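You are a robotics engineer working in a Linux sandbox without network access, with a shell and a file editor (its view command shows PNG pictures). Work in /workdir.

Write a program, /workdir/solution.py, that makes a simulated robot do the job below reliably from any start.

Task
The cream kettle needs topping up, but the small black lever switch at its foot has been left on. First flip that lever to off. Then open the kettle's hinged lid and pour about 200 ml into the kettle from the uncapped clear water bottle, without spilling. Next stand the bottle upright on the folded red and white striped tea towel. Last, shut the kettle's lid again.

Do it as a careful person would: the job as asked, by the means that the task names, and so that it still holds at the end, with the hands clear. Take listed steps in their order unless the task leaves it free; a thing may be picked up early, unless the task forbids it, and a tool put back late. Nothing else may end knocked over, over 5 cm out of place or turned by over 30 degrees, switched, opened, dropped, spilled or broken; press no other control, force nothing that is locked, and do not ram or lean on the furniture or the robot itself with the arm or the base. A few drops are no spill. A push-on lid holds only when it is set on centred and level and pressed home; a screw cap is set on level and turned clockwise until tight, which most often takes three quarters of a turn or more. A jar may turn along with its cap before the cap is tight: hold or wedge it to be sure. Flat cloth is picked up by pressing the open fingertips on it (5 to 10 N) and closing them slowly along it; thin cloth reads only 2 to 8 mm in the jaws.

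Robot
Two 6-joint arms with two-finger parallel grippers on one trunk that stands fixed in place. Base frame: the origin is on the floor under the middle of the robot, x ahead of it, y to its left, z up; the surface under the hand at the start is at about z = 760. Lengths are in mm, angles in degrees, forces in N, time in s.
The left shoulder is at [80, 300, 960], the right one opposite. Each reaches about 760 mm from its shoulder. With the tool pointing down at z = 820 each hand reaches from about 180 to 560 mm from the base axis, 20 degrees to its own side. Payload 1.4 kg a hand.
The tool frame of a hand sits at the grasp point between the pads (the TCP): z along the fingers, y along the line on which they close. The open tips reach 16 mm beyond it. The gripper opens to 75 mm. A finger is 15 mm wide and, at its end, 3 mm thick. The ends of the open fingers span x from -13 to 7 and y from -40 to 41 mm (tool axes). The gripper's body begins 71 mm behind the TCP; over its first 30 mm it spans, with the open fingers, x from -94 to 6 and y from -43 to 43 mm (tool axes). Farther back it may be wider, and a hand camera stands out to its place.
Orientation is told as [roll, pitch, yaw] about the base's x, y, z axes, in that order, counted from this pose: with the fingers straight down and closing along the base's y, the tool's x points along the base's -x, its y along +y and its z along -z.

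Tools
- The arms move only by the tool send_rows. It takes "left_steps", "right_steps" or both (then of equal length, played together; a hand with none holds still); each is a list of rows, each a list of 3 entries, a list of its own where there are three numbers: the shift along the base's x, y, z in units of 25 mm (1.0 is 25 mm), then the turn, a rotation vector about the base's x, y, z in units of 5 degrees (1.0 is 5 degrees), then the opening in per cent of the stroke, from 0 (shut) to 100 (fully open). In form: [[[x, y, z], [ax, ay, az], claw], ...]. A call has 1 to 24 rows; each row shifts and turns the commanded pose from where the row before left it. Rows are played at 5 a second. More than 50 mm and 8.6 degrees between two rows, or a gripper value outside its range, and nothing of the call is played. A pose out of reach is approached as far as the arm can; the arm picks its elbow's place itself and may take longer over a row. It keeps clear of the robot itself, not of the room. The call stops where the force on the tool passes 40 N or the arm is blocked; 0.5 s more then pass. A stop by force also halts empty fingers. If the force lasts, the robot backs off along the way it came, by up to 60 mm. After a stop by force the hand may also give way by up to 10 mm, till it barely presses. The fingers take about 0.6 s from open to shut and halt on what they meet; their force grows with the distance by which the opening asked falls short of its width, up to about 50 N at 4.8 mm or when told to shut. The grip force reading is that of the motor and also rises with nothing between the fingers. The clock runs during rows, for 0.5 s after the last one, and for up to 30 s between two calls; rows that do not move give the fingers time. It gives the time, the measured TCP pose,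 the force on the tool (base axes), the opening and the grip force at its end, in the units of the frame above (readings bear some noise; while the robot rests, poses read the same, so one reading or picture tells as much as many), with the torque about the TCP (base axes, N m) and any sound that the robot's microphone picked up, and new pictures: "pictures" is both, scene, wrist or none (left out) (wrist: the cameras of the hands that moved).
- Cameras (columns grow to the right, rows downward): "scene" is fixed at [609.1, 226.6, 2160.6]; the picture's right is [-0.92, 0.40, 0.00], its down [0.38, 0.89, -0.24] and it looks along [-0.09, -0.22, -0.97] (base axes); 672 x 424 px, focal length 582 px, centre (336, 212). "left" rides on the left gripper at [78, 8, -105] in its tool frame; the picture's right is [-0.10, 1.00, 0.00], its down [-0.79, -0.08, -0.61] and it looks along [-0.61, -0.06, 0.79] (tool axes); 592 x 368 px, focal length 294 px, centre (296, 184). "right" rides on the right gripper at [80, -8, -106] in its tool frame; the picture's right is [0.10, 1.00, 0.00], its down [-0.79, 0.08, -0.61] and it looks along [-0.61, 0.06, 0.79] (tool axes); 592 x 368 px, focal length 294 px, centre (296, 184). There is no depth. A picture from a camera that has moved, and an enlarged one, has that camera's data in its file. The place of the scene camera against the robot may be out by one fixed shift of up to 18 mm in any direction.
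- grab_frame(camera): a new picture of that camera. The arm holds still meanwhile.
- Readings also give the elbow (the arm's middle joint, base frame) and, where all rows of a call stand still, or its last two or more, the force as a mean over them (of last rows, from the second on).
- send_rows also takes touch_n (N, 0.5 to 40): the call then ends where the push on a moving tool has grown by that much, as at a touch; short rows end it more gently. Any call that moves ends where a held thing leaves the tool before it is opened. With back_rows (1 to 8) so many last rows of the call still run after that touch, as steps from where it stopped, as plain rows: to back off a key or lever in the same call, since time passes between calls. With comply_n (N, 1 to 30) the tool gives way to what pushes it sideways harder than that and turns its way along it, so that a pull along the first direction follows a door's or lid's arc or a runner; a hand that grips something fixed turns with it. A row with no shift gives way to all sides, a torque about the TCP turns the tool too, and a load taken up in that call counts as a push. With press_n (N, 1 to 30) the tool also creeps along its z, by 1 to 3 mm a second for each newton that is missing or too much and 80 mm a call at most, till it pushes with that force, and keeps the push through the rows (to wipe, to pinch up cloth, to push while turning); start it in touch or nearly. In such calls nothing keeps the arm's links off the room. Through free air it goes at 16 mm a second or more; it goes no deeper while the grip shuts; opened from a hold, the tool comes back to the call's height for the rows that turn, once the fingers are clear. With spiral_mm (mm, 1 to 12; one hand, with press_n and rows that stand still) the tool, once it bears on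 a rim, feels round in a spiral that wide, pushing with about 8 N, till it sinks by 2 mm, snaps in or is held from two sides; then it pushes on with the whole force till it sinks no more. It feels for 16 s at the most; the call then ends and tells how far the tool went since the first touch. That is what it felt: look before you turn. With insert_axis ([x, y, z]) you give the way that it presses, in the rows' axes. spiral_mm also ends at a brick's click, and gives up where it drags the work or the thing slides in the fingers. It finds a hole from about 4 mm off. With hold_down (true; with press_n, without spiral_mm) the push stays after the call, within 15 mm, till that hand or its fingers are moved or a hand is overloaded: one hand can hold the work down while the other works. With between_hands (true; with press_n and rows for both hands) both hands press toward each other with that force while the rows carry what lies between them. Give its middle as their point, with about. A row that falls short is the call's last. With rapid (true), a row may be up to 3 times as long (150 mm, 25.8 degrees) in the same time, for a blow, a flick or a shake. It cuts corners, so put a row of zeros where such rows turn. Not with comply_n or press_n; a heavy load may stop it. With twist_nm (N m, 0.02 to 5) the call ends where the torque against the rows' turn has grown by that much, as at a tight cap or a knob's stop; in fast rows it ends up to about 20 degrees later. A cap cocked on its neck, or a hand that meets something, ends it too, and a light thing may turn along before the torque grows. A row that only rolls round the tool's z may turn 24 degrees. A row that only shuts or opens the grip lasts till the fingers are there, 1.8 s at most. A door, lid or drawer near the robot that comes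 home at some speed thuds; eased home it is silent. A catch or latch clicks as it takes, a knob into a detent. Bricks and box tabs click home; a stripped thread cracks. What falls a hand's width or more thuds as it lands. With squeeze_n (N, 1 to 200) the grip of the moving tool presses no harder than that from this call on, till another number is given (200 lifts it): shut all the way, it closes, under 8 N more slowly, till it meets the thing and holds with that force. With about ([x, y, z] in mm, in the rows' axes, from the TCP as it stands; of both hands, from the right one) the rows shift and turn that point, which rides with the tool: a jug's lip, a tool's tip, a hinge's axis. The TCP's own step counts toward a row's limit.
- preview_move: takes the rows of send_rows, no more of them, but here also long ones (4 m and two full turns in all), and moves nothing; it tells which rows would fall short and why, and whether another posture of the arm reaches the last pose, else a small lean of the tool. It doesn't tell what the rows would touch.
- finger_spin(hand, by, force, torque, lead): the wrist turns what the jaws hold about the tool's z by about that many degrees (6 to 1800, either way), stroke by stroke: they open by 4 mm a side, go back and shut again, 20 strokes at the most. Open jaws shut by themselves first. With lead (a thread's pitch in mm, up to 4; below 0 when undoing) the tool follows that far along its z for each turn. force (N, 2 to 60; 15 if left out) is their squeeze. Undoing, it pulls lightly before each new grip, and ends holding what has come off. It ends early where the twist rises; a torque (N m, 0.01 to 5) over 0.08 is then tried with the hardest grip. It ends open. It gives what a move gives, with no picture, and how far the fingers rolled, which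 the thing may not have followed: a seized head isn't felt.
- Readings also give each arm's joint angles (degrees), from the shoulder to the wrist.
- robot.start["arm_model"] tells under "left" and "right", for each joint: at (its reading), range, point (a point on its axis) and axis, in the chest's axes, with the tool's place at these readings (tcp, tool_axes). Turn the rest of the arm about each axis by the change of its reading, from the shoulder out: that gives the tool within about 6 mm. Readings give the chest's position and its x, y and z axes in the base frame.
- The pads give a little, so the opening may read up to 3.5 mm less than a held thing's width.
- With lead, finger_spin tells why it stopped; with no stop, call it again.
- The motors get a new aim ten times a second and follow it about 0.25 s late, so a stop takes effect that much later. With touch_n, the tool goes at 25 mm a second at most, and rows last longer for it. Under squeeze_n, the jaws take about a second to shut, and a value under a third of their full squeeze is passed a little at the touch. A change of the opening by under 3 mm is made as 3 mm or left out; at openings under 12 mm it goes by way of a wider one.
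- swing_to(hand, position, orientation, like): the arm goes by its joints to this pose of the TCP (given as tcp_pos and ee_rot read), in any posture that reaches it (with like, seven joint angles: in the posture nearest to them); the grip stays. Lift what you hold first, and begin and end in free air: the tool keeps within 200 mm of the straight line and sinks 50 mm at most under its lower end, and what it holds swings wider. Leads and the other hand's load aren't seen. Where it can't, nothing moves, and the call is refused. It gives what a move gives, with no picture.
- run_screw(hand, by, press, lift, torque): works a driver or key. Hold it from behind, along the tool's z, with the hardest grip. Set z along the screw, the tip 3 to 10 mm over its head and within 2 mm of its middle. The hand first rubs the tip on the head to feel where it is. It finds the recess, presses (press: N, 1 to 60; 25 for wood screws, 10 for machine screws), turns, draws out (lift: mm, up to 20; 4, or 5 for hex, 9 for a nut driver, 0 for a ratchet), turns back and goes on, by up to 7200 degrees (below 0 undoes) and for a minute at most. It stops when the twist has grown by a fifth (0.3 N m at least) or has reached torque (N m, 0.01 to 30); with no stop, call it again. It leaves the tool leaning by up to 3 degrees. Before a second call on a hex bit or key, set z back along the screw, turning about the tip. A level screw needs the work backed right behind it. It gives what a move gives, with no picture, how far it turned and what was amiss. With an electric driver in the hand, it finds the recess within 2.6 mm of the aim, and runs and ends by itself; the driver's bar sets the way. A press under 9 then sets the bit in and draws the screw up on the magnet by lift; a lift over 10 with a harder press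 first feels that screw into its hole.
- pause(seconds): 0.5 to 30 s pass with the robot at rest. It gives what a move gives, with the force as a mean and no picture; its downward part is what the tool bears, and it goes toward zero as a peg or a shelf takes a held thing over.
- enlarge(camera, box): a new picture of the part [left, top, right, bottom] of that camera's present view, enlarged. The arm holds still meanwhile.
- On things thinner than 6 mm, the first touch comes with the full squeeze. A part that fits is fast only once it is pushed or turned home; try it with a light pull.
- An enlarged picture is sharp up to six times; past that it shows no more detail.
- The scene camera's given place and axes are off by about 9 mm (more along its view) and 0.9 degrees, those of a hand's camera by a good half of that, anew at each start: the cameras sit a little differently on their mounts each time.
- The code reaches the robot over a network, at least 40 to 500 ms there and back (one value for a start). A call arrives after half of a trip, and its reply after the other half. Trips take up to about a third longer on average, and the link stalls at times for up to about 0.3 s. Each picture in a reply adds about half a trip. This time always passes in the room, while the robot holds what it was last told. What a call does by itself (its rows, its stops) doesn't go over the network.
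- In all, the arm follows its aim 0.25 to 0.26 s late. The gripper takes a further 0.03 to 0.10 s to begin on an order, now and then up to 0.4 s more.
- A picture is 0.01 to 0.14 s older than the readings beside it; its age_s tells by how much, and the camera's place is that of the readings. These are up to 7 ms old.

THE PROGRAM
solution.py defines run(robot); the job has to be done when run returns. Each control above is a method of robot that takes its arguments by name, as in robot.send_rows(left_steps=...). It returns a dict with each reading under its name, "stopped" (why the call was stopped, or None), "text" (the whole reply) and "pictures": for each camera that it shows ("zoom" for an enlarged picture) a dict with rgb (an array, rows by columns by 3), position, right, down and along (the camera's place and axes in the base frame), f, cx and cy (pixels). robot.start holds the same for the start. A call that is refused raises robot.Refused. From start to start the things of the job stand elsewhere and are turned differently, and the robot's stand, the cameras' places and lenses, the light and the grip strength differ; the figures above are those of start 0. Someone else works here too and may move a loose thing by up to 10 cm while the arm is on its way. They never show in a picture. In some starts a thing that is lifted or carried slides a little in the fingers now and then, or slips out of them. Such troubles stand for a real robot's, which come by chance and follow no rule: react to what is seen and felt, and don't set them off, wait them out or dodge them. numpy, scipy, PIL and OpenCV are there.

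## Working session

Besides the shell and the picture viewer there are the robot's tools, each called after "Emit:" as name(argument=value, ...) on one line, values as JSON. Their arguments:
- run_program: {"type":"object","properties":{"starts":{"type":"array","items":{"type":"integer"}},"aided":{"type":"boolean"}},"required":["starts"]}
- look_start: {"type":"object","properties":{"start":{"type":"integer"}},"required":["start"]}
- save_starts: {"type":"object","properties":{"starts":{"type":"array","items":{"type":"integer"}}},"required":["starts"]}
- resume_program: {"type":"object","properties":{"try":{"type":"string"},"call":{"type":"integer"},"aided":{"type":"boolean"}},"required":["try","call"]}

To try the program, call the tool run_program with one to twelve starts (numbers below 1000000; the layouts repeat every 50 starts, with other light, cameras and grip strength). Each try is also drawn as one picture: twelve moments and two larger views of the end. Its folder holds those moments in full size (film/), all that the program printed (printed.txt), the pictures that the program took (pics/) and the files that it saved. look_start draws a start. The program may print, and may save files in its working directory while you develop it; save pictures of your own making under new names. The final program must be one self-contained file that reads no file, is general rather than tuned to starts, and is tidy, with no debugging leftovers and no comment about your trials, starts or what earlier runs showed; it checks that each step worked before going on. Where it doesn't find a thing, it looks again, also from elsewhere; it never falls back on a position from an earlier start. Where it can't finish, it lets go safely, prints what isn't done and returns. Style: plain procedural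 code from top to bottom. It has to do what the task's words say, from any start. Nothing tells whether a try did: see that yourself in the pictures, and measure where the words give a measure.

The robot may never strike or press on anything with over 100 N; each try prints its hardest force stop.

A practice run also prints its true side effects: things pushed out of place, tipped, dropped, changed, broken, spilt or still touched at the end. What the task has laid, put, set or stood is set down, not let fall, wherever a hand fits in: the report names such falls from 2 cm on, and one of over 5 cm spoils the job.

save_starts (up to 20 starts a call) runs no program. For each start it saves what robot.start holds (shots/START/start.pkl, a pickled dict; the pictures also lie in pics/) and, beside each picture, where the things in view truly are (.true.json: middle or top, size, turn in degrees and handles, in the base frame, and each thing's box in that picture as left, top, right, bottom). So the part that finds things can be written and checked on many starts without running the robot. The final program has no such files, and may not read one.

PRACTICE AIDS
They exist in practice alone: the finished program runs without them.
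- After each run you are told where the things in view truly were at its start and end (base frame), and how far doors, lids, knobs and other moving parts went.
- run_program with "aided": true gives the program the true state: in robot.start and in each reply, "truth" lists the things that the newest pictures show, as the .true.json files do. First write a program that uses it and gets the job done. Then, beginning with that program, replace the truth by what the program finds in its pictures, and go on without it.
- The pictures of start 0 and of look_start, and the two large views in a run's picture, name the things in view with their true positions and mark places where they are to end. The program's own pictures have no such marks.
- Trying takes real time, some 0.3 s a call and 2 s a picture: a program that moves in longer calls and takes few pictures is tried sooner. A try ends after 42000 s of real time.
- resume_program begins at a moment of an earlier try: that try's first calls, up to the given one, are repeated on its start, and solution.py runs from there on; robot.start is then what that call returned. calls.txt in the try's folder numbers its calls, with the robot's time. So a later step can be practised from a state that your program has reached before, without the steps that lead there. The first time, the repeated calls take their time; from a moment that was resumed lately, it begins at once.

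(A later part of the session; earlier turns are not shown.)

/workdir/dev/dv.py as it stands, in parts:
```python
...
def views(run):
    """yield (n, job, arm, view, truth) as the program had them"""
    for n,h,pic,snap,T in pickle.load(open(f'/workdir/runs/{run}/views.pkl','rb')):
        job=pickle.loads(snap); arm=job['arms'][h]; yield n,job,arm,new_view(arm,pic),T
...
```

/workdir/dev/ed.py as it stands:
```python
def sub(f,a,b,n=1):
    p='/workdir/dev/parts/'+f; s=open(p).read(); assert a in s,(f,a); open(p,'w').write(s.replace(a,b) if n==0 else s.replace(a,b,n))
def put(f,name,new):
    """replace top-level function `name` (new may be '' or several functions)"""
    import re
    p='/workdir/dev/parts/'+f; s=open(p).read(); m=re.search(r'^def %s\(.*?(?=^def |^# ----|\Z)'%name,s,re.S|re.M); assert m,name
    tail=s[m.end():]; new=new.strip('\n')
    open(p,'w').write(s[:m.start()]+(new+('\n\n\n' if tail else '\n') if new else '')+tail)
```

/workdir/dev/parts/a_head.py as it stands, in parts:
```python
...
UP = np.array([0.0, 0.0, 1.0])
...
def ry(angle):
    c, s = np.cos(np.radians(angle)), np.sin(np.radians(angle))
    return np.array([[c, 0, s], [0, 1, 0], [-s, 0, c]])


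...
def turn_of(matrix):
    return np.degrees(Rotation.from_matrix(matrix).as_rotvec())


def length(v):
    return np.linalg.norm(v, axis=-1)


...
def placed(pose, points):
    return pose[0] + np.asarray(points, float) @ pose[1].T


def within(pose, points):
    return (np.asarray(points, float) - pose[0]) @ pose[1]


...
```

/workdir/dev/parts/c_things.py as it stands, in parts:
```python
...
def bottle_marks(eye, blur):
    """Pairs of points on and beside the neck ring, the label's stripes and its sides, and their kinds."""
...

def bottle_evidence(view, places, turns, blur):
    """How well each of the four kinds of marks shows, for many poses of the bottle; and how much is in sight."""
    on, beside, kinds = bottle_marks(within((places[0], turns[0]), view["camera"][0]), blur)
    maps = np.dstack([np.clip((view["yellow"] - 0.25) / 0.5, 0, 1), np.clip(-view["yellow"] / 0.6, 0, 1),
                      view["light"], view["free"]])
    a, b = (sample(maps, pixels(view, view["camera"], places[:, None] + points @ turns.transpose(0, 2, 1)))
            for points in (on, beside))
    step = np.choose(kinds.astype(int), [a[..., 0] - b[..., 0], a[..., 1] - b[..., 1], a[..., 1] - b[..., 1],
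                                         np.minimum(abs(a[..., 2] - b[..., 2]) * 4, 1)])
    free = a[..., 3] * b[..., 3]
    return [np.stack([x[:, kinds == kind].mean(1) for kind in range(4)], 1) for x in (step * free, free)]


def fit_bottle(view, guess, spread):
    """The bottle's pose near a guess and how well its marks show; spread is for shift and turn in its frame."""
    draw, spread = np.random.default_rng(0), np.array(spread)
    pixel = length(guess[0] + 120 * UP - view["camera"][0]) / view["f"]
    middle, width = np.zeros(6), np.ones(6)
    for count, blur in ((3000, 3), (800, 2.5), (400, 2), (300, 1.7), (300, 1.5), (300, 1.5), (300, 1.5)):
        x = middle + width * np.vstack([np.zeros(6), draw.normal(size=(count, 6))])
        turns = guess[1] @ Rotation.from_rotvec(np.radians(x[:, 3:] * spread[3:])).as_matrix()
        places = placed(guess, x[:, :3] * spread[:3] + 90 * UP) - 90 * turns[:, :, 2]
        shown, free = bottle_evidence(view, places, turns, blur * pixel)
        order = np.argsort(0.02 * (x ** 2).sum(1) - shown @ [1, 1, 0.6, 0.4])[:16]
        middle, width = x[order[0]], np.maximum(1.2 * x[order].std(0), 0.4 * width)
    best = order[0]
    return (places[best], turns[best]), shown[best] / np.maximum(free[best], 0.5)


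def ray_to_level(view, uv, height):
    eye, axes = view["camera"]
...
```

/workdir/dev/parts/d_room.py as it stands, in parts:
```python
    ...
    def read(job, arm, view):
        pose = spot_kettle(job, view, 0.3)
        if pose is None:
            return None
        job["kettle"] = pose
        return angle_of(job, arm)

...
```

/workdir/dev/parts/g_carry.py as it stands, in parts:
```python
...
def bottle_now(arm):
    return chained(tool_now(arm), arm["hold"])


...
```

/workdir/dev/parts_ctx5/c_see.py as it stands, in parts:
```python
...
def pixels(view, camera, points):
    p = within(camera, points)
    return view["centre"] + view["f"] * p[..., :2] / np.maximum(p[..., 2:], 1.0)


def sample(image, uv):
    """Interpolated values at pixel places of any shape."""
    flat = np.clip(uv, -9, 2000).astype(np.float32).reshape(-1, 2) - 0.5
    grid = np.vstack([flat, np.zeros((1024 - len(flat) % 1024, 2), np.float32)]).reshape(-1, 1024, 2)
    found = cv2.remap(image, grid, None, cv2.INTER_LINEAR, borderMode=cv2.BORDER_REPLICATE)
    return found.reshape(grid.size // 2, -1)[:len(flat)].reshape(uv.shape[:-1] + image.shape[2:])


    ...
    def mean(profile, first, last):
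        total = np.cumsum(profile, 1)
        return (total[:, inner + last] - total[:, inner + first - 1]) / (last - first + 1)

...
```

View /workdir/dev/s.png

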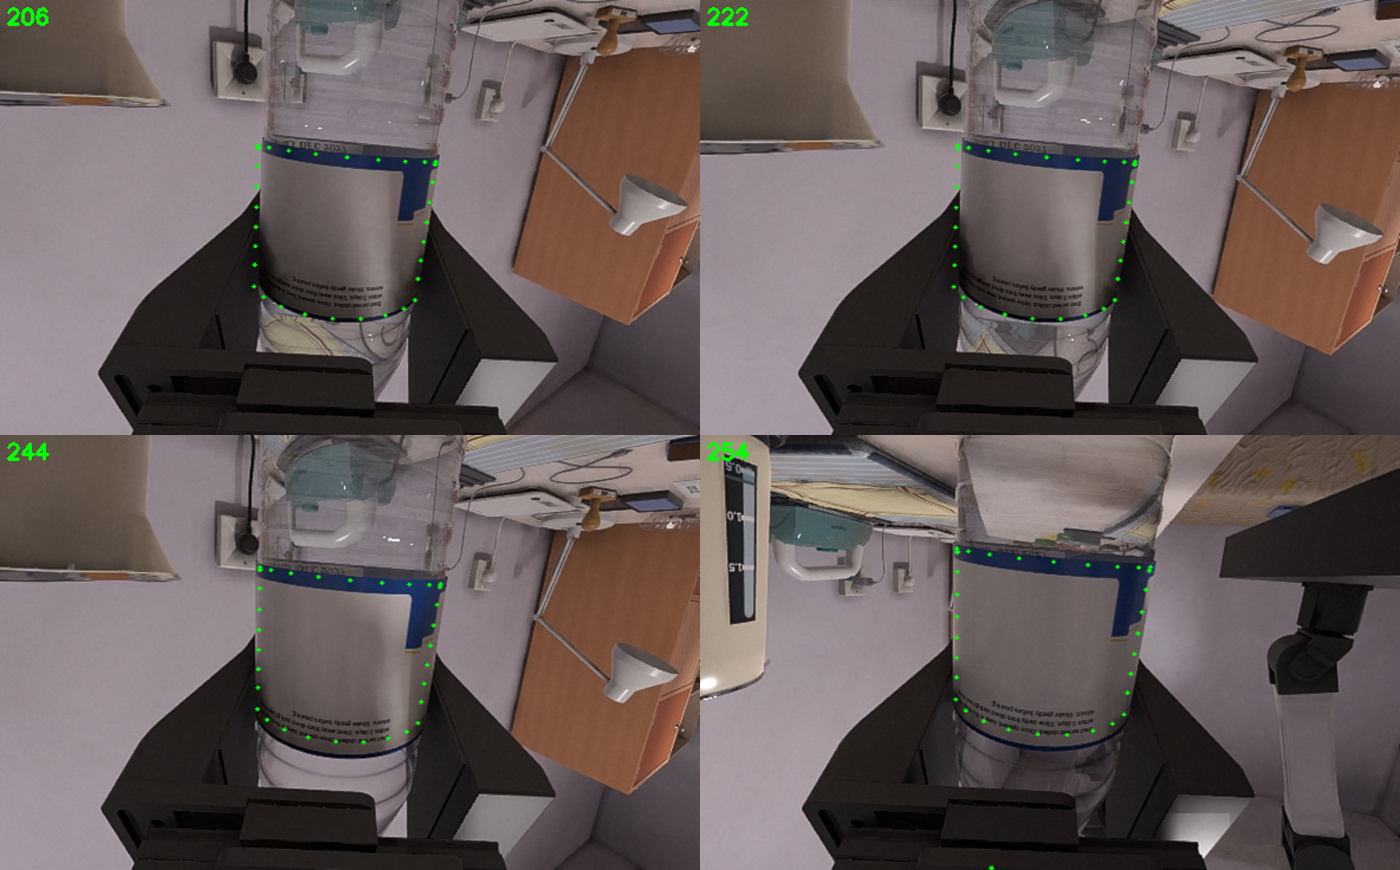

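```bash
cd /workdir/dev && export OMP_NUM_THREADS=1 && cp parts/c_things.py /tmp/c_things_old.py && python3 - <<'E'
from ed import *
put('c_things.py','bottle_evidence','''
def bottle_evidence(view, places, turns, blur, play):
    """How well each of the four kinds of marks shows, for many poses of the bottle; and how much is in sight.

    The label's thin upper stripe counts as met within play pixels.
    """
    on, beside, kinds = bottle_marks(within((places[0], turns[0]), view["camera"][0]), blur)
    blue = np.clip(-view["yellow"] / 0.6, 0, 1).astype(np.float32)
    maps = np.dstack([np.clip((view["yellow"] - 0.25) / 0.5, 0, 1), blue, view["light"], view["free"],
                      cv2.dilate(blue, np.ones((2 * play + 1, 2 * play + 1)))])
    a, b = (sample(maps, pixels(view, view["camera"], places[:, None] + points @ turns.transpose(0, 2, 1)))
            for points in (on, beside))
    step = np.choose(kinds.astype(int), [a[..., 0] - b[..., 0], a[..., 1] - b[..., 1], a[..., 4] - b[..., 1],
                                         np.minimum(abs(a[..., 2] - b[..., 2]) * 4, 1)])
    free = a[..., 3] * b[..., 3]
    return [np.stack([x[:, kinds == kind].mean(1) for kind in range(4)], 1) for x in (step * free, free)]
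''')
put('c_things.py','fit_bottle','''
def fit_bottle(view, guess, spread):
    """The bottle's pose near a guess and how well its marks show; spread is for shift and turn in its frame."""
    draw, spread = np.random.default_rng(0), np.array(spread)
    pixel = length(guess[0] + 120 * UP - view["camera"][0]) / view["f"]
    middle, scatter = np.zeros(6), np.eye(6)
    for count, blur, play in ((4000, 5, 3), (1500, 4, 2), (800, 3, 1.3), (500, 2, 0.8), (400, 1.5, 0.4),
                              (300, 1.5, 0), (300, 1.5, 0)):
        x = np.vstack([middle, draw.multivariate_normal(middle, scatter, count)])
        turns = guess[1] @ Rotation.from_rotvec(np.radians(x[:, 3:] * spread[3:])).as_matrix()
        places = placed(guess, x[:, :3] * spread[:3] + 90 * UP) - 90 * turns[:, :, 2]
        shown, free = bottle_evidence(view, places, turns, min(blur * pixel, 3.5), round(play / pixel))
        order = np.argsort(0.01 * (x ** 2).sum(1) - shown @ [1, 1, 1, 0.25])[:24]
        middle, scatter = x[order[0]], 1.4 * np.cov(x[order].T) + 0.1 * scatter
    best = order[0]
    return (places[best], turns[best]), shown[best] / np.maximum(free[best], 0.5)
''')
E
cat > t53.py <<'E'
from dv import *
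np.set_printoptions(precision=2)
if sys.argv[1]=='old': exec(open('/tmp/c_things_old.py').read(),globals())
sp=eval(sys.argv[2]); rng=np.random.default_rng(1); E=[];S=[]
for run in ['025_start4','025_start37','025_start47','025_start43','025_start20','025_start21','024_start12','024_start26']:
    for n,job,arm,v,T in views(run):
        if arm['hold'] is None or v['f']>330: continue
        b=T['water bottle']; g0=bottle_now(arm); P=[]
        for k in range(4):
            d=rng.normal(size=3)*[4,8,4]*(k>0); R=g0[1]@ry(d[2]); g=(placed(g0,[d[0],0,90+d[1]])-90*R[:,2],R)
            p,sh=fit_bottle(v,g,sp); P.append(np.r_[within(g0,placed(p,[0,0,90]))-[0,0,90],turn_of(g0[1].T@p[1])[:2],sh[1:]])
            if k==0: e=(placed(p,[0,0,106.5])-b['centre']).round(); tl=np.degrees(np.arccos(min(1,p[1][2,2])))
        P=np.array(P); E.append(P[:,:5].std(0)); S.append(P[:,5:])
        if len(sys.argv)>3: print(run[9:],n,e,f"t{tl:.0f}/{b['tilt']}",P[0],'sd',P[:,:5].std(0),P[:,6])
S=np.vstack(S); print(sys.argv[1:3],'sd mean',np.mean(E,0),'max',np.max(E,0),'accepted',((S[:,0]>.2)&(S[:,1]>.15)).mean())
E
(python3 t53.py old "[3,1.5,8,.3,3,0]" & python3 t53.py new "[5,2,10,1,4,0]" v; wait)
```

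```text
['old', '[3,1.5,8,.3,3,0]'] sd mean [2.26 0.69 0.8  0.04 1.54] max [6.97 1.67 2.61 0.1  4.08] accepted 0.7720588235294118
4 206 [4. 1. 2.] t4/2 [-0.05 -1.13  0.88  0.13 -3.29  0.43  0.37  0.13] sd [0.21 0.08 0.28 0.07 0.44] [0.37 0.36 0.37 0.37]
4 222 [3. 2. 2.] t1/2 [ 0.74  0.36  0.93 -0.08 -1.6   0.42  0.41  0.17] sd [0.2  0.05 0.27 0.09 0.47] [0.41 0.42 0.41 0.42]
4 244 [3. 2. 4.] t2/4 [-6.81  0.58 -3.39 -1.12 -0.61  0.46  0.47  0.34] sd [0.19 0.15 0.19 0.08 0.43] [0.47 0.47 0.47 0.46]
4 254 [2. 6. 2.] t3/6 [-11.19  -0.01  -9.18  -0.22   2.26   0.44   0.67   0.63] sd [0.08 0.05 0.11 0.04 0.26] [0.67 0.66 0.66 0.68]
37 216 [ 3. -1. -0.] t2/4 [-0.25 -0.   -2.04  0.07 -0.75  0.27  0.42  0.01] sd [0.79 1.14 1.63 0.09 3.08] [0.42 0.34 0.43 0.4 ]
37 234 [1. 2. 1.] t4/2 [ 0.07  2.18  1.27  0.35 -2.69  0.36  0.38  0.17] sd [0.57 0.52 0.55 0.24 0.97] [0.38 0.39 0.36 0.37]
37 252 [2. 2. 2.] t2/1 [ 0.26 -0.19 -4.7   0.76 -2.02  0.44  0.48  0.34] sd [0.26 2.13 1.08 0.67 2.48] [0.48 0.4  0.55 0.41]
37 260 [4. 3. 3.] t4/1 [ 0.99 -5.58  1.78 -0.72 -3.54  0.49  0.44  0.35] sd [0.24 0.28 0.55 0.31 1.22] [0.44 0.43 0.47 0.47]
47 205 [ 4.  2. -2.] t4/2 [ 0.27  2.    2.28  0.53 -3.21  0.36  0.62  0.18] sd [0.65 0.2  0.8  0.15 1.36] [0.62 0.61 0.63 0.56]
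47 219 [ 3.  4. -1.] t2/1 [ 0.82  0.13  0.99  0.24 -2.06  0.41  0.56  0.17] sd [0.2  0.06 0.22 0.16 0.3 ] [0.56 0.56 0.54 0.56]
47 236 [ 4.  3. -0.] t1/2 [ 0.46 -0.04  0.03 -0.27  0.11  0.39  0.61  0.18] sd [0.21 0.22 0.29 0.11 0.47] [0.61 0.56 0.62 0.62]
47 244 [1. 5. 5.] t2/3 [ 1.29 -2.51  1.36 -0.3  -2.54  0.34  0.58  0.17] sd [0.09 0.14 0.25 0.25 0.64] [0.58 0.58 0.56 0.59]
43 220 [-1.  3.  5.] t3/2 [-0.23  2.65  1.84  0.14 -2.46  0.34  0.26  0.12] sd [0.36 0.22 0.64 0.27 1.19] [0.26 0.26 0.27 0.24]
43 235 [-1.  4.  6.] t1/1 [ 0.31  0.54  0.64  0.1  -1.25  0.35  0.26  0.08] sd [0.44 1.56 0.22 0.19 0.32] [0.26 0.28 0.26 0.29]
43 254 [-2.  4.  7.] t3/2 [-0.1  -0.28 -2.12 -0.67 -2.32  0.38  0.3   0.09] sd [0.3  0.1  0.33 0.1  0.63] [0.3  0.29 0.3  0.29]
43 273 [-2.  4.  6.] t1/3 [ 0.1  -0.03  0.33 -0.23 -0.87  0.4   0.28  0.1 ] sd [6.62 1.05 0.31 0.34 0.25] [ 0.28 -0.    0.28  0.28]
43 293 [-2.  4.  6.] t1/4 [-3.39  0.45 -4.55  0.18  1.37  0.42  0.32  0.25] sd [7.54 1.22 1.06 0.32 1.1 ] [ 0.32  0.32 -0.   -0.  ]
43 303 [-5.  3.  2.] t1/3 [-0.58 -0.12 -0.08  0.24  0.51  0.41  0.54  0.37] sd [0.32 0.2  0.16 0.32 0.18] [0.54 0.56 0.54 0.54]
20 193 [ 7. -0.  4.] t3/1 [-0.49  0.69  1.76  0.01 -3.41  0.25  0.39  0.11] sd [0.13 1.27 0.23 0.17 0.44] [0.39 0.36 0.39 0.36]
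20 210 [ 6. -1.  4.] t2/2 [ 0.4  -0.58  1.03  0.27 -2.25  0.26  0.36  0.17] sd [0.17 0.11 0.15 0.06 0.28] [0.36 0.36 0.35 0.34]
20 227 [5. 0. 4.] t2/1 [-0.06  0.08 -0.08 -0.22 -0.02  0.27  0.37  0.16] sd [0.1  0.14 0.16 0.13 0.32] [0.37 0.37 0.37 0.38]
20 233 [4. 5. 0.] t1/3 [ 0.39 -2.31 -0.3  -0.47  0.58  0.31  0.4   0.09] sd [ 3.48  0.61 20.67  0.24  1.31] [0.4  0.41 0.39 0.44]
21 193 [ 5. -0.  5.] t4/1 [ 1.06 -0.98  1.8   0.18 -4.5   0.38  0.27  0.17] sd [0.47 0.82 1.   0.48 1.92] [0.27 0.3  0.3  0.3 ]
21 209 [3. 2. 6.] t3/2 [ 0.94  1.13  1.68 -0.47 -3.67  0.37  0.3   0.17] sd [0.16 0.17 0.23 0.32 0.46] [0.3  0.27 0.29 0.31]
21 227 [4. 0. 3.] t1/2 [ 0.31  0.27  0.34 -0.27 -0.58  0.4   0.26  0.17] sd [0.14 0.07 0.39 0.13 0.77] [0.26 0.28 0.27 0.27]
21 234 [4. 3. 2.] t1/3 [-0.14  0.38  0.02 -0.13 -0.19  0.39  0.27  0.16] sd [0.13 0.04 0.16 0.09 0.35] [0.27 0.26 0.27 0.27]
12 250 [ 2. -2.  3.] t5/2 [ 0.52  0.9   4.2   0.52 -4.28  0.39  0.22  0.12] sd [0.31 0.28 0.32 0.13 0.52] [0.22 0.21 0.21 0.23]
12 264 [ 2. -1.  3.] t2/2 [ 0.33 -0.37  0.7   0.59 -1.42  0.4   0.24  0.09] sd [0.1  0.07 0.16 0.13 0.29] [0.24 0.23 0.24 0.23]
12 283 [ 2. -0.  3.] t2/1 [ 0.02 -0.25  0.08  0.3  -0.38  0.42  0.23  0.09] sd [0.17 0.1  0.21 0.04 0.28] [0.23 0.22 0.22 0.23]
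12 289 [-2. -2.  4.] t2/2 [-1.79 -4.74 -1.8  -0.15  3.15  0.52  0.19  0.06] sd [0.07 0.02 0.09 0.06 0.25] [0.19 0.19 0.18 0.19]
26 244 [20.  0.  2.] t2/2 [ 9.82 -0.73 -4.39  1.42  1.6   0.34  0.32  0.34] sd [1.83 0.44 2.87 0.23 5.45] [0.32 0.34 0.32 0.22]
26 259 [20.  0.  3.] t2/1 [ 9.61 -0.43 -4.3   1.5   1.36  0.33  0.28  0.37] sd [5.58 0.24 0.56 0.67 1.75] [0.28 0.32 0.34 0.31]
26 278 [ 7. -0.  4.] t2/0 [-2.64 -0.73 -2.09  0.34 -0.85  0.4   0.33  0.16] sd [4.9  1.11 0.83 0.24 1.81] [0.33 0.15 0.36 0.35]
26 286 [5. 6. 2.] t3/3 [-1.25 -0.75 -1.15  0.6   2.34  0.4   0.4   0.43] sd [0.55 0.56 0.58 0.32 1.16] [0.4  0.41 0.4  0.39]
['new', '[5,2,10,1,4,0]'] sd mean [1.1  0.45 1.1  0.21 0.98] max [ 7.54  2.13 20.67  0.67  5.45] accepted 0.9632352941176471
```

```bash
cd /workdir/dev && wc -l parts/*.py && cat parts/a_head.py parts/b_move.py
```

```text
  272 parts/a_head.py
   93 parts/b_move.py
  308 parts/c_see.py
  114 parts/c_things.py
  345 parts/d_room.py
   64 parts/e_lever.py
  127 parts/f_lid.py
  261 parts/g_carry.py
   41 parts/h_run.py
 1625 total
"""Switch the kettle off, top it up from the bottle, stand the bottle on the towel, shut the lid.

Lengths are in mm and angles in degrees. Everything is found with the two hand cameras.
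"""
import itertools

import cv2
import numpy as np
from scipy.optimize import least_squares
from scipy.sparse.csgraph import dijkstra
from scipy.spatial.transform import Rotation

TABLE = 760.0
UP = np.array([0.0, 0.0, 1.0])
NO_PUSH = np.zeros(3)

# The arms
SIDES = {"left": 1.0, "right": -1.0}
LOWEST = np.array([-148.0, -88, 2, -88, -88, -118])
HIGHEST = np.array([148.0, 118, 175, 88, 88, 118])
FRICTION_LAG = np.array([0.18, 0.43, 0.42, 0.34, 0.26, 0.29])
STIFFNESS = np.radians([80.0, 80, 80, 12, 12, 12])
BACKLASH = np.array([0.12, 0.06, 0.02, 0.02, 0.02, 0.0])
WRIST_TO_TCP = np.array([44.0, 0, 166.3])
TOOL_DOWN = np.diag([-1.0, 1, -1])
TOOL_AHEAD = np.array([[0.0, 0, 1], [0, 1, 0], [-1, 0, 0]])
STROKE = 75.0
OUT_OF_REACH = "out of reach"

# The kettle, from the middle of its foot, with x toward the spout
RIM = 212.0
HINGE = np.array([-62.0, 0, 214])
KNOB = np.array([11.0, 0, 236.7])
LID_AJAR = 3.0
LID_OPEN = 82.0
LEVER_BEARING = 120.0
LEVER_PIVOT = np.array([73.0, 0, 38])
LEVER_ON = 14.0
HOOK_GAP = 46.0
KNOB_GAP = 42.0

# The bottle, from the middle of its foot, and the towel
RING = 198.0
LIP = np.array([12.0, 0, 213])
BOTTLE_NEAR = 75.0
GRIPS = ((12, 102, 0), (20, 92, 2), (6, 112, 3), (28, 85, 5))  # pitch, height, cost
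TOWEL_TOP = 17.0

# Pouring, in grams or ml: what the bottle holds back at each tilt follows from its shape
WANTED = 200.0
BOTTLE_MASS = 58.0
HELD_BACK = (21, 43, 76, 116, 205, 297, 341, 381, 412, 434, 450, 473, 487, 497)
AT_TILT = (97, 95, 93, 91, 87, 83, 81, 79, 77, 75, 73, 69, 65, 59)
STILL_RUNNING = 30.0


class Unfinished(Exception):
    """The job cannot go on."""


class Slipped(Unfinished):
    """The bottle has left the hand."""


# ---------------------------------------------------------------- geometry

def rx(angle):
    c, s = np.cos(np.radians(angle)), np.sin(np.radians(angle))
    return np.array([[1, 0, 0], [0, c, -s], [0, s, c]])


def ry(angle):
    c, s = np.cos(np.radians(angle)), np.sin(np.radians(angle))
    return np.array([[c, 0, s], [0, 1, 0], [-s, 0, c]])


def rz(angle):
    c, s = np.cos(np.radians(angle)), np.sin(np.radians(angle))
    return np.array([[c, -s, 0], [s, c, 0], [0, 0, 1]])


def turn_by(vector):
    return Rotation.from_rotvec(np.radians(vector)).as_matrix()


def turn_of(matrix):
    return np.degrees(Rotation.from_matrix(matrix).as_rotvec())


def length(v):
    return np.linalg.norm(v, axis=-1)


def unit(v):
    return v / (length(v)[..., None] + 1e-9)


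def bearing(v):
    return np.degrees(np.arctan2(v[1], v[0]))


def elevation(v):
    return bearing([length(v[:2]), v[2]])


def wrapped(angle):
    return (angle + 180) % 360 - 180


def pointing(heading, pitch, roll=0.0):
    """Tool axes with the fingers along a heading, pitched below the level."""
    return rz(heading) @ ry(pitch) @ TOOL_AHEAD @ rz(roll)


def circle(radius, height, angles):
    a = np.radians(angles)
    return np.stack(np.broadcast_arrays(radius * np.cos(a), radius * np.sin(a), height), -1)


def placed(pose, points):
    return pose[0] + np.asarray(points, float) @ pose[1].T


def within(pose, points):
    return (np.asarray(points, float) - pose[0]) @ pose[1]


def chained(outer, inner):
    return placed(outer, inner[0]), outer[1] @ inner[1]


def inverted(pose):
    return -pose[0] @ pose[1], pose[1].T


def shifted(pose, by):
    return pose[0] + by, pose[1]


def backed(pose, distance):
    return pose[0] - distance * pose[1][:, 2], pose[1]


def between(start, end, count):
    turn = turn_of(end[1] @ start[1].T)
    return [(start[0] + t * (end[0] - start[0]), turn_by(t * turn) @ start[1])
            for t in np.linspace(0, 1, count + 1)[1:]]


# ---------------------------------------------------------------- arm model

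def links(arm, q):
    """The tool's pose, and the places of shoulder, elbow and the two wrist joints."""
    swing = rz(q[0])
    shoulder = arm["root"] + 20 * swing[:, 0]
    elbow = shoulder + swing @ ry(q[1]) @ [0, 0, 264.0]
    wrist = elbow + swing @ ry(q[1] + q[2] - 90) @ [245, 0, 60.0]
    bent = swing @ ry(q[1] + q[2] + q[3] - 90)
    palm = wrist + 74 * bent[:, 0]
    axes = bent @ rz(q[4]) @ TOOL_AHEAD @ rz(q[5])
    return (palm + axes @ arm["tcp"], axes), (shoulder, elbow, wrist, palm)


def forward(arm, q):
    return links(arm, q)[0]


def inverse(arm, pose):
    """Joint angles for a tool pose; None where it is out of reach."""
    palm = pose[0] - pose[1] @ arm["tcp"] - arm["root"]
    swing = bearing(palm)
    axes = rz(-swing) @ pose[1]
    sideways = np.degrees(np.arcsin(np.clip(axes[1, 2], -1, 1)))
    pitch = bearing([axes[0, 2], -axes[2, 2]])
    roll = bearing((pointing(0, pitch) @ rx(-sideways)).T @ axes[:, 0])
    out = np.hypot(palm[0], palm[1]) - 20 - 74 * np.cos(np.radians(pitch))
    up = palm[2] + 74 * np.sin(np.radians(pitch))
    forearm = np.hypot(245, 60)
    cosine = (out ** 2 + up ** 2 - 264 ** 2 - forearm ** 2) / (2 * 264 * forearm)
    if abs(cosine) > 1:
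        return None
    bend = np.arccos(cosine)
    lean = bearing([up, out]) - bearing([264 + forearm * cosine, forearm * np.sin(bend)])
    elbow = np.degrees(bend) + bearing([245, 60])
    return np.array([swing, lean, elbow, pitch + 90 - lean - elbow, sideways, roll])


def leeway(q):
    """Degrees to the nearest joint limit or to the stretched elbow."""
    if q is None:
        return -99.0
    return min((q - LOWEST).min(), (HIGHEST - q).min(), (q[2] - 22) / 2)


def joint_axes(arm, q):
    (_, axes), (_, elbow, wrist, palm) = links(arm, q)
    across = rz(q[0])[:, 1]
    lines = np.array([UP, across, across, across, np.cross(unit(palm - wrist), across), axes[:, 2]])
    return lines, np.array([arm["root"], arm["root"] + 20 * rz(q[0])[:, 0], elbow, wrist, palm, palm])


def weight_torques(arm, q):
    """Torque in N m that the arm's own weight and its load put on each joint."""
    (tcp, axes), (shoulder, elbow, wrist, palm) = links(arm, q)
    lines, pivots = joint_axes(arm, q)
    masses = np.array([1.3, 1.0, 0.45, 0.4, 0.75, arm["load"]])
    places = np.array([(shoulder + elbow) / 2, (elbow + wrist) / 2, palm, palm + 20 * axes[:, 2],
                       palm + axes @ [15, 0, 80], tcp])
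    carried = np.array([1, 2, 3, 4, 5, 5]) >= np.arange(6)[:, None]
    moments = (carried * masses) @ places - (carried @ masses)[:, None] * pivots
    return (np.cross(moments, -9.81e-3 * UP) * lines).sum(1)


def give_under(arm, q, force, point):
    """How far the joints must be commanded beyond q for the hand to push with a force at a point."""
    lines, pivots = joint_axes(arm, q)
    return (np.cross((point - pivots) / 1000, force) * lines).sum(1) / STIFFNESS


def give_to_load(arm, q, load):
    return give_under(arm, q, 9.81 * load * UP, forward(arm, q)[0])


def misreading(arm, q):
    """How far the joints truly lie from their readings."""
    return arm["offsets"] + arm["flex"] * weight_torques(arm, q)


def joints_now(arm):
    return arm["read"] + misreading(arm, arm["read"]) + arm["slack"]


def tool_now(arm):
    return forward(arm, joints_now(arm))


def read_pose(reply, hand):
    axes = Rotation.from_euler("xyz", reply[hand + "_ee_rot"], degrees=True).as_matrix()
    return np.array(reply[hand + "_tcp_pos"], float), axes @ TOOL_DOWN


def camera_axes(picture):
    u, _, v = np.linalg.svd(np.array([picture["right"], picture["down"], picture["along"]]).T)
    return u @ v


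def new_arm(robot, hand):
    """An arm as it truly is; under "told" is the arm that readings and commands stand for."""
    tool = read_pose(robot.start, hand)
    picture = robot.start["pictures"][hand]
    told = dict(root=np.array([60, 300 * SIDES[hand], 960.0]), tcp=WRIST_TO_TCP)
    arm = dict(told, told=told, hand=hand, side=SIDES[hand], home=inverse(told, tool), aim=tool,
               sag=np.zeros(6), way=np.zeros(6), extra=np.zeros(6), opening=STROKE, load=0.0, hold=None,
               adrift=True,
               offsets=np.zeros(6), flex=np.zeros(6), slack=np.zeros(6), skew=np.zeros(3), views=[], kettle=None,
               mount=chained(inverted(tool), (np.array(picture["position"]), camera_axes(picture))),
               brightest=picture["rgb"].max(2), tint=None)
    take_readings(arm, robot.start)
    return arm


def take_readings(arm, reply):
    hand = arm["hand"]
    read = inverse(arm["told"], read_pose(reply, hand))
    moved = read - arm.get("read", read)
    arm["slack"] = np.clip(arm["slack"] - moved * (abs(moved) > 0.1), -BACKLASH, BACKLASH)
    arm["read"] = read
    arm["gap"] = reply[hand + "_finger_gap"]
    arm["stance"] = dict(position=reply[hand + "_tcp_pos"], orientation=reply[hand + "_ee_rot"],
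                         like=reply[hand + "_joint angles"])
    arm["resting"] = arm_points(arm, joints_now(arm), arm["gap"], hold=arm["hold"])


# ---------------------------------------------------------------- moving

def send(job, arm, poses, **options):
    """Play commanded poses as rows. Returns why the call was stopped, or None."""
    rows, last = [], arm["aim"]
    for pose in poses:
        rows.append([((pose[0] - last[0]) / 25).tolist(), (turn_of(pose[1] @ last[1].T) / 5).tolist(),
                     100 * arm["opening"] / STROKE])
        last = pose
    reply = job["robot"].send_rows(**{arm["hand"] + "_steps": rows}, **options)
    for each in job["arms"].values():
        take_readings(each, reply)
    job["clicked"] |= "click" in reply["text"]
    arm["aim"] = read_pose(reply, arm["hand"]) if reply["stopped"] else last
    if OUT_OF_REACH in reply["text"] and not reply["stopped"]:
        arm["adrift"] = True
        command = forward(arm["told"], arm["read"] + arm["sag"] + give_to_load(arm, arm["read"], arm["load"]))
        if length(command[0] - last[0]) > 25:
            arm["aim"] = command
        return OUT_OF_REACH
    return reply["stopped"]


def follow(job, arm, path, speed=40.0, push=None, load=None):
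    """Move through true joint angles, easing in and out, with the commands ahead of the friction.

    speed is the longest row in mm. push is the force to end with where the hand is in touch with
    something; such a move learns nothing about the joints' sag. load is the mass that the hand bears
    at the end. Returns why the move was stopped, or None.
    """
    wanted = np.array([arm["read"]] + [q - misreading(arm, q) - arm["slack"] for q in path])
    ways, way = [arm["way"]], arm["way"]
    for step in np.diff(wanted, axis=0):
        way = np.clip(way + step / 0.2, -1, 1)
        ways.append(way)
    commands = wanted + arm["sag"] + FRICTION_LAG * np.array(ways)
    loads = np.linspace(arm["load"], arm["load"] if load is None else load, len(commands))[1:]
    commands[1:] += [give_to_load(arm, q, mass) for q, mass in zip(path, loads)]
    arm["load"] = loads[-1]
    extra = np.zeros(6) if push is None else give_under(arm, path[-1], push, forward(arm, path[-1])[0])
    commands += np.linspace(arm["extra"], extra, len(commands))
    commands[0] = inverse(arm["told"], arm["aim"])
    fine = np.array([a + t * (b - a) for a, b in zip(commands, commands[1:]) for t in (0, .25, .5, .75)]
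                    + [commands[-1]])
    poses = [forward(arm, q) for q in fine]
    steps = [max(length(b[0] - a[0]), 5.8 * length(turn_of(b[1] @ a[1].T))) + 1e-6
             for a, b in zip(poses, poses[1:])]
    run = np.r_[0, np.cumsum(steps)]
    calls = int(np.ceil(1.5 * run[-1] / speed / 23))
    count = int(np.ceil(1.5 * run[-1] / speed / calls)) + 1
    t = np.arange(1, count + 1) / count
    for call in range(calls):
        marks = run[-1] * (call + t * t * (3 - 2 * t)) / calls
        rows = np.array([np.interp(marks, run, column) for column in fine.T]).T
        stopped = send(job, arm, [forward(arm["told"], q) for q in rows])
        if stopped:
            arm.update(sag=np.zeros(6), way=np.zeros(6), extra=np.zeros(6))
            return stopped
    arm["way"], arm["extra"] = way, extra
    if push is None:
        arm["sag"] = np.clip(arm["sag"] + 0.7 * (wanted[-1] - arm["read"]), -8, 8)
    return None


def solved(arm, poses):
    path = [inverse(arm, pose) for pose in poses]
    if min(map(leeway, path)) < -3:
        raise Unfinished("the %s arm cannot reach far enough" % arm["hand"])
    return path


def glide(job, arm, pose, speed=15.0, **options):
    """Move the tool in a straight line."""
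    now = tool_now(arm)
    count = 1 + int(max(length(pose[0] - now[0]) / 15, length(turn_of(pose[1] @ now[1].T)) / 5))
    return follow(job, arm, solved(arm, between(now, pose, count)), speed, **options)


def reach(job, arm, pose, speed=10.0, tolerance=1.5):
    """Glide to a pose and correct until the tool rests there. Returns whether it came near."""
    for attempt in range(6):
        now = tool_now(arm)
        miss = max(length(pose[0] - now[0]), 2 * length(turn_of(pose[1] @ now[1].T)))
        if miss < tolerance or attempt == 5 or glide(job, arm, pose, speed if attempt == 0 else 6):
            break
    return miss < tolerance + 4


def set_fingers(job, arm, opening, **options):
    arm["opening"] = opening
    send(job, arm, [arm["aim"]] * 4, **options)
```

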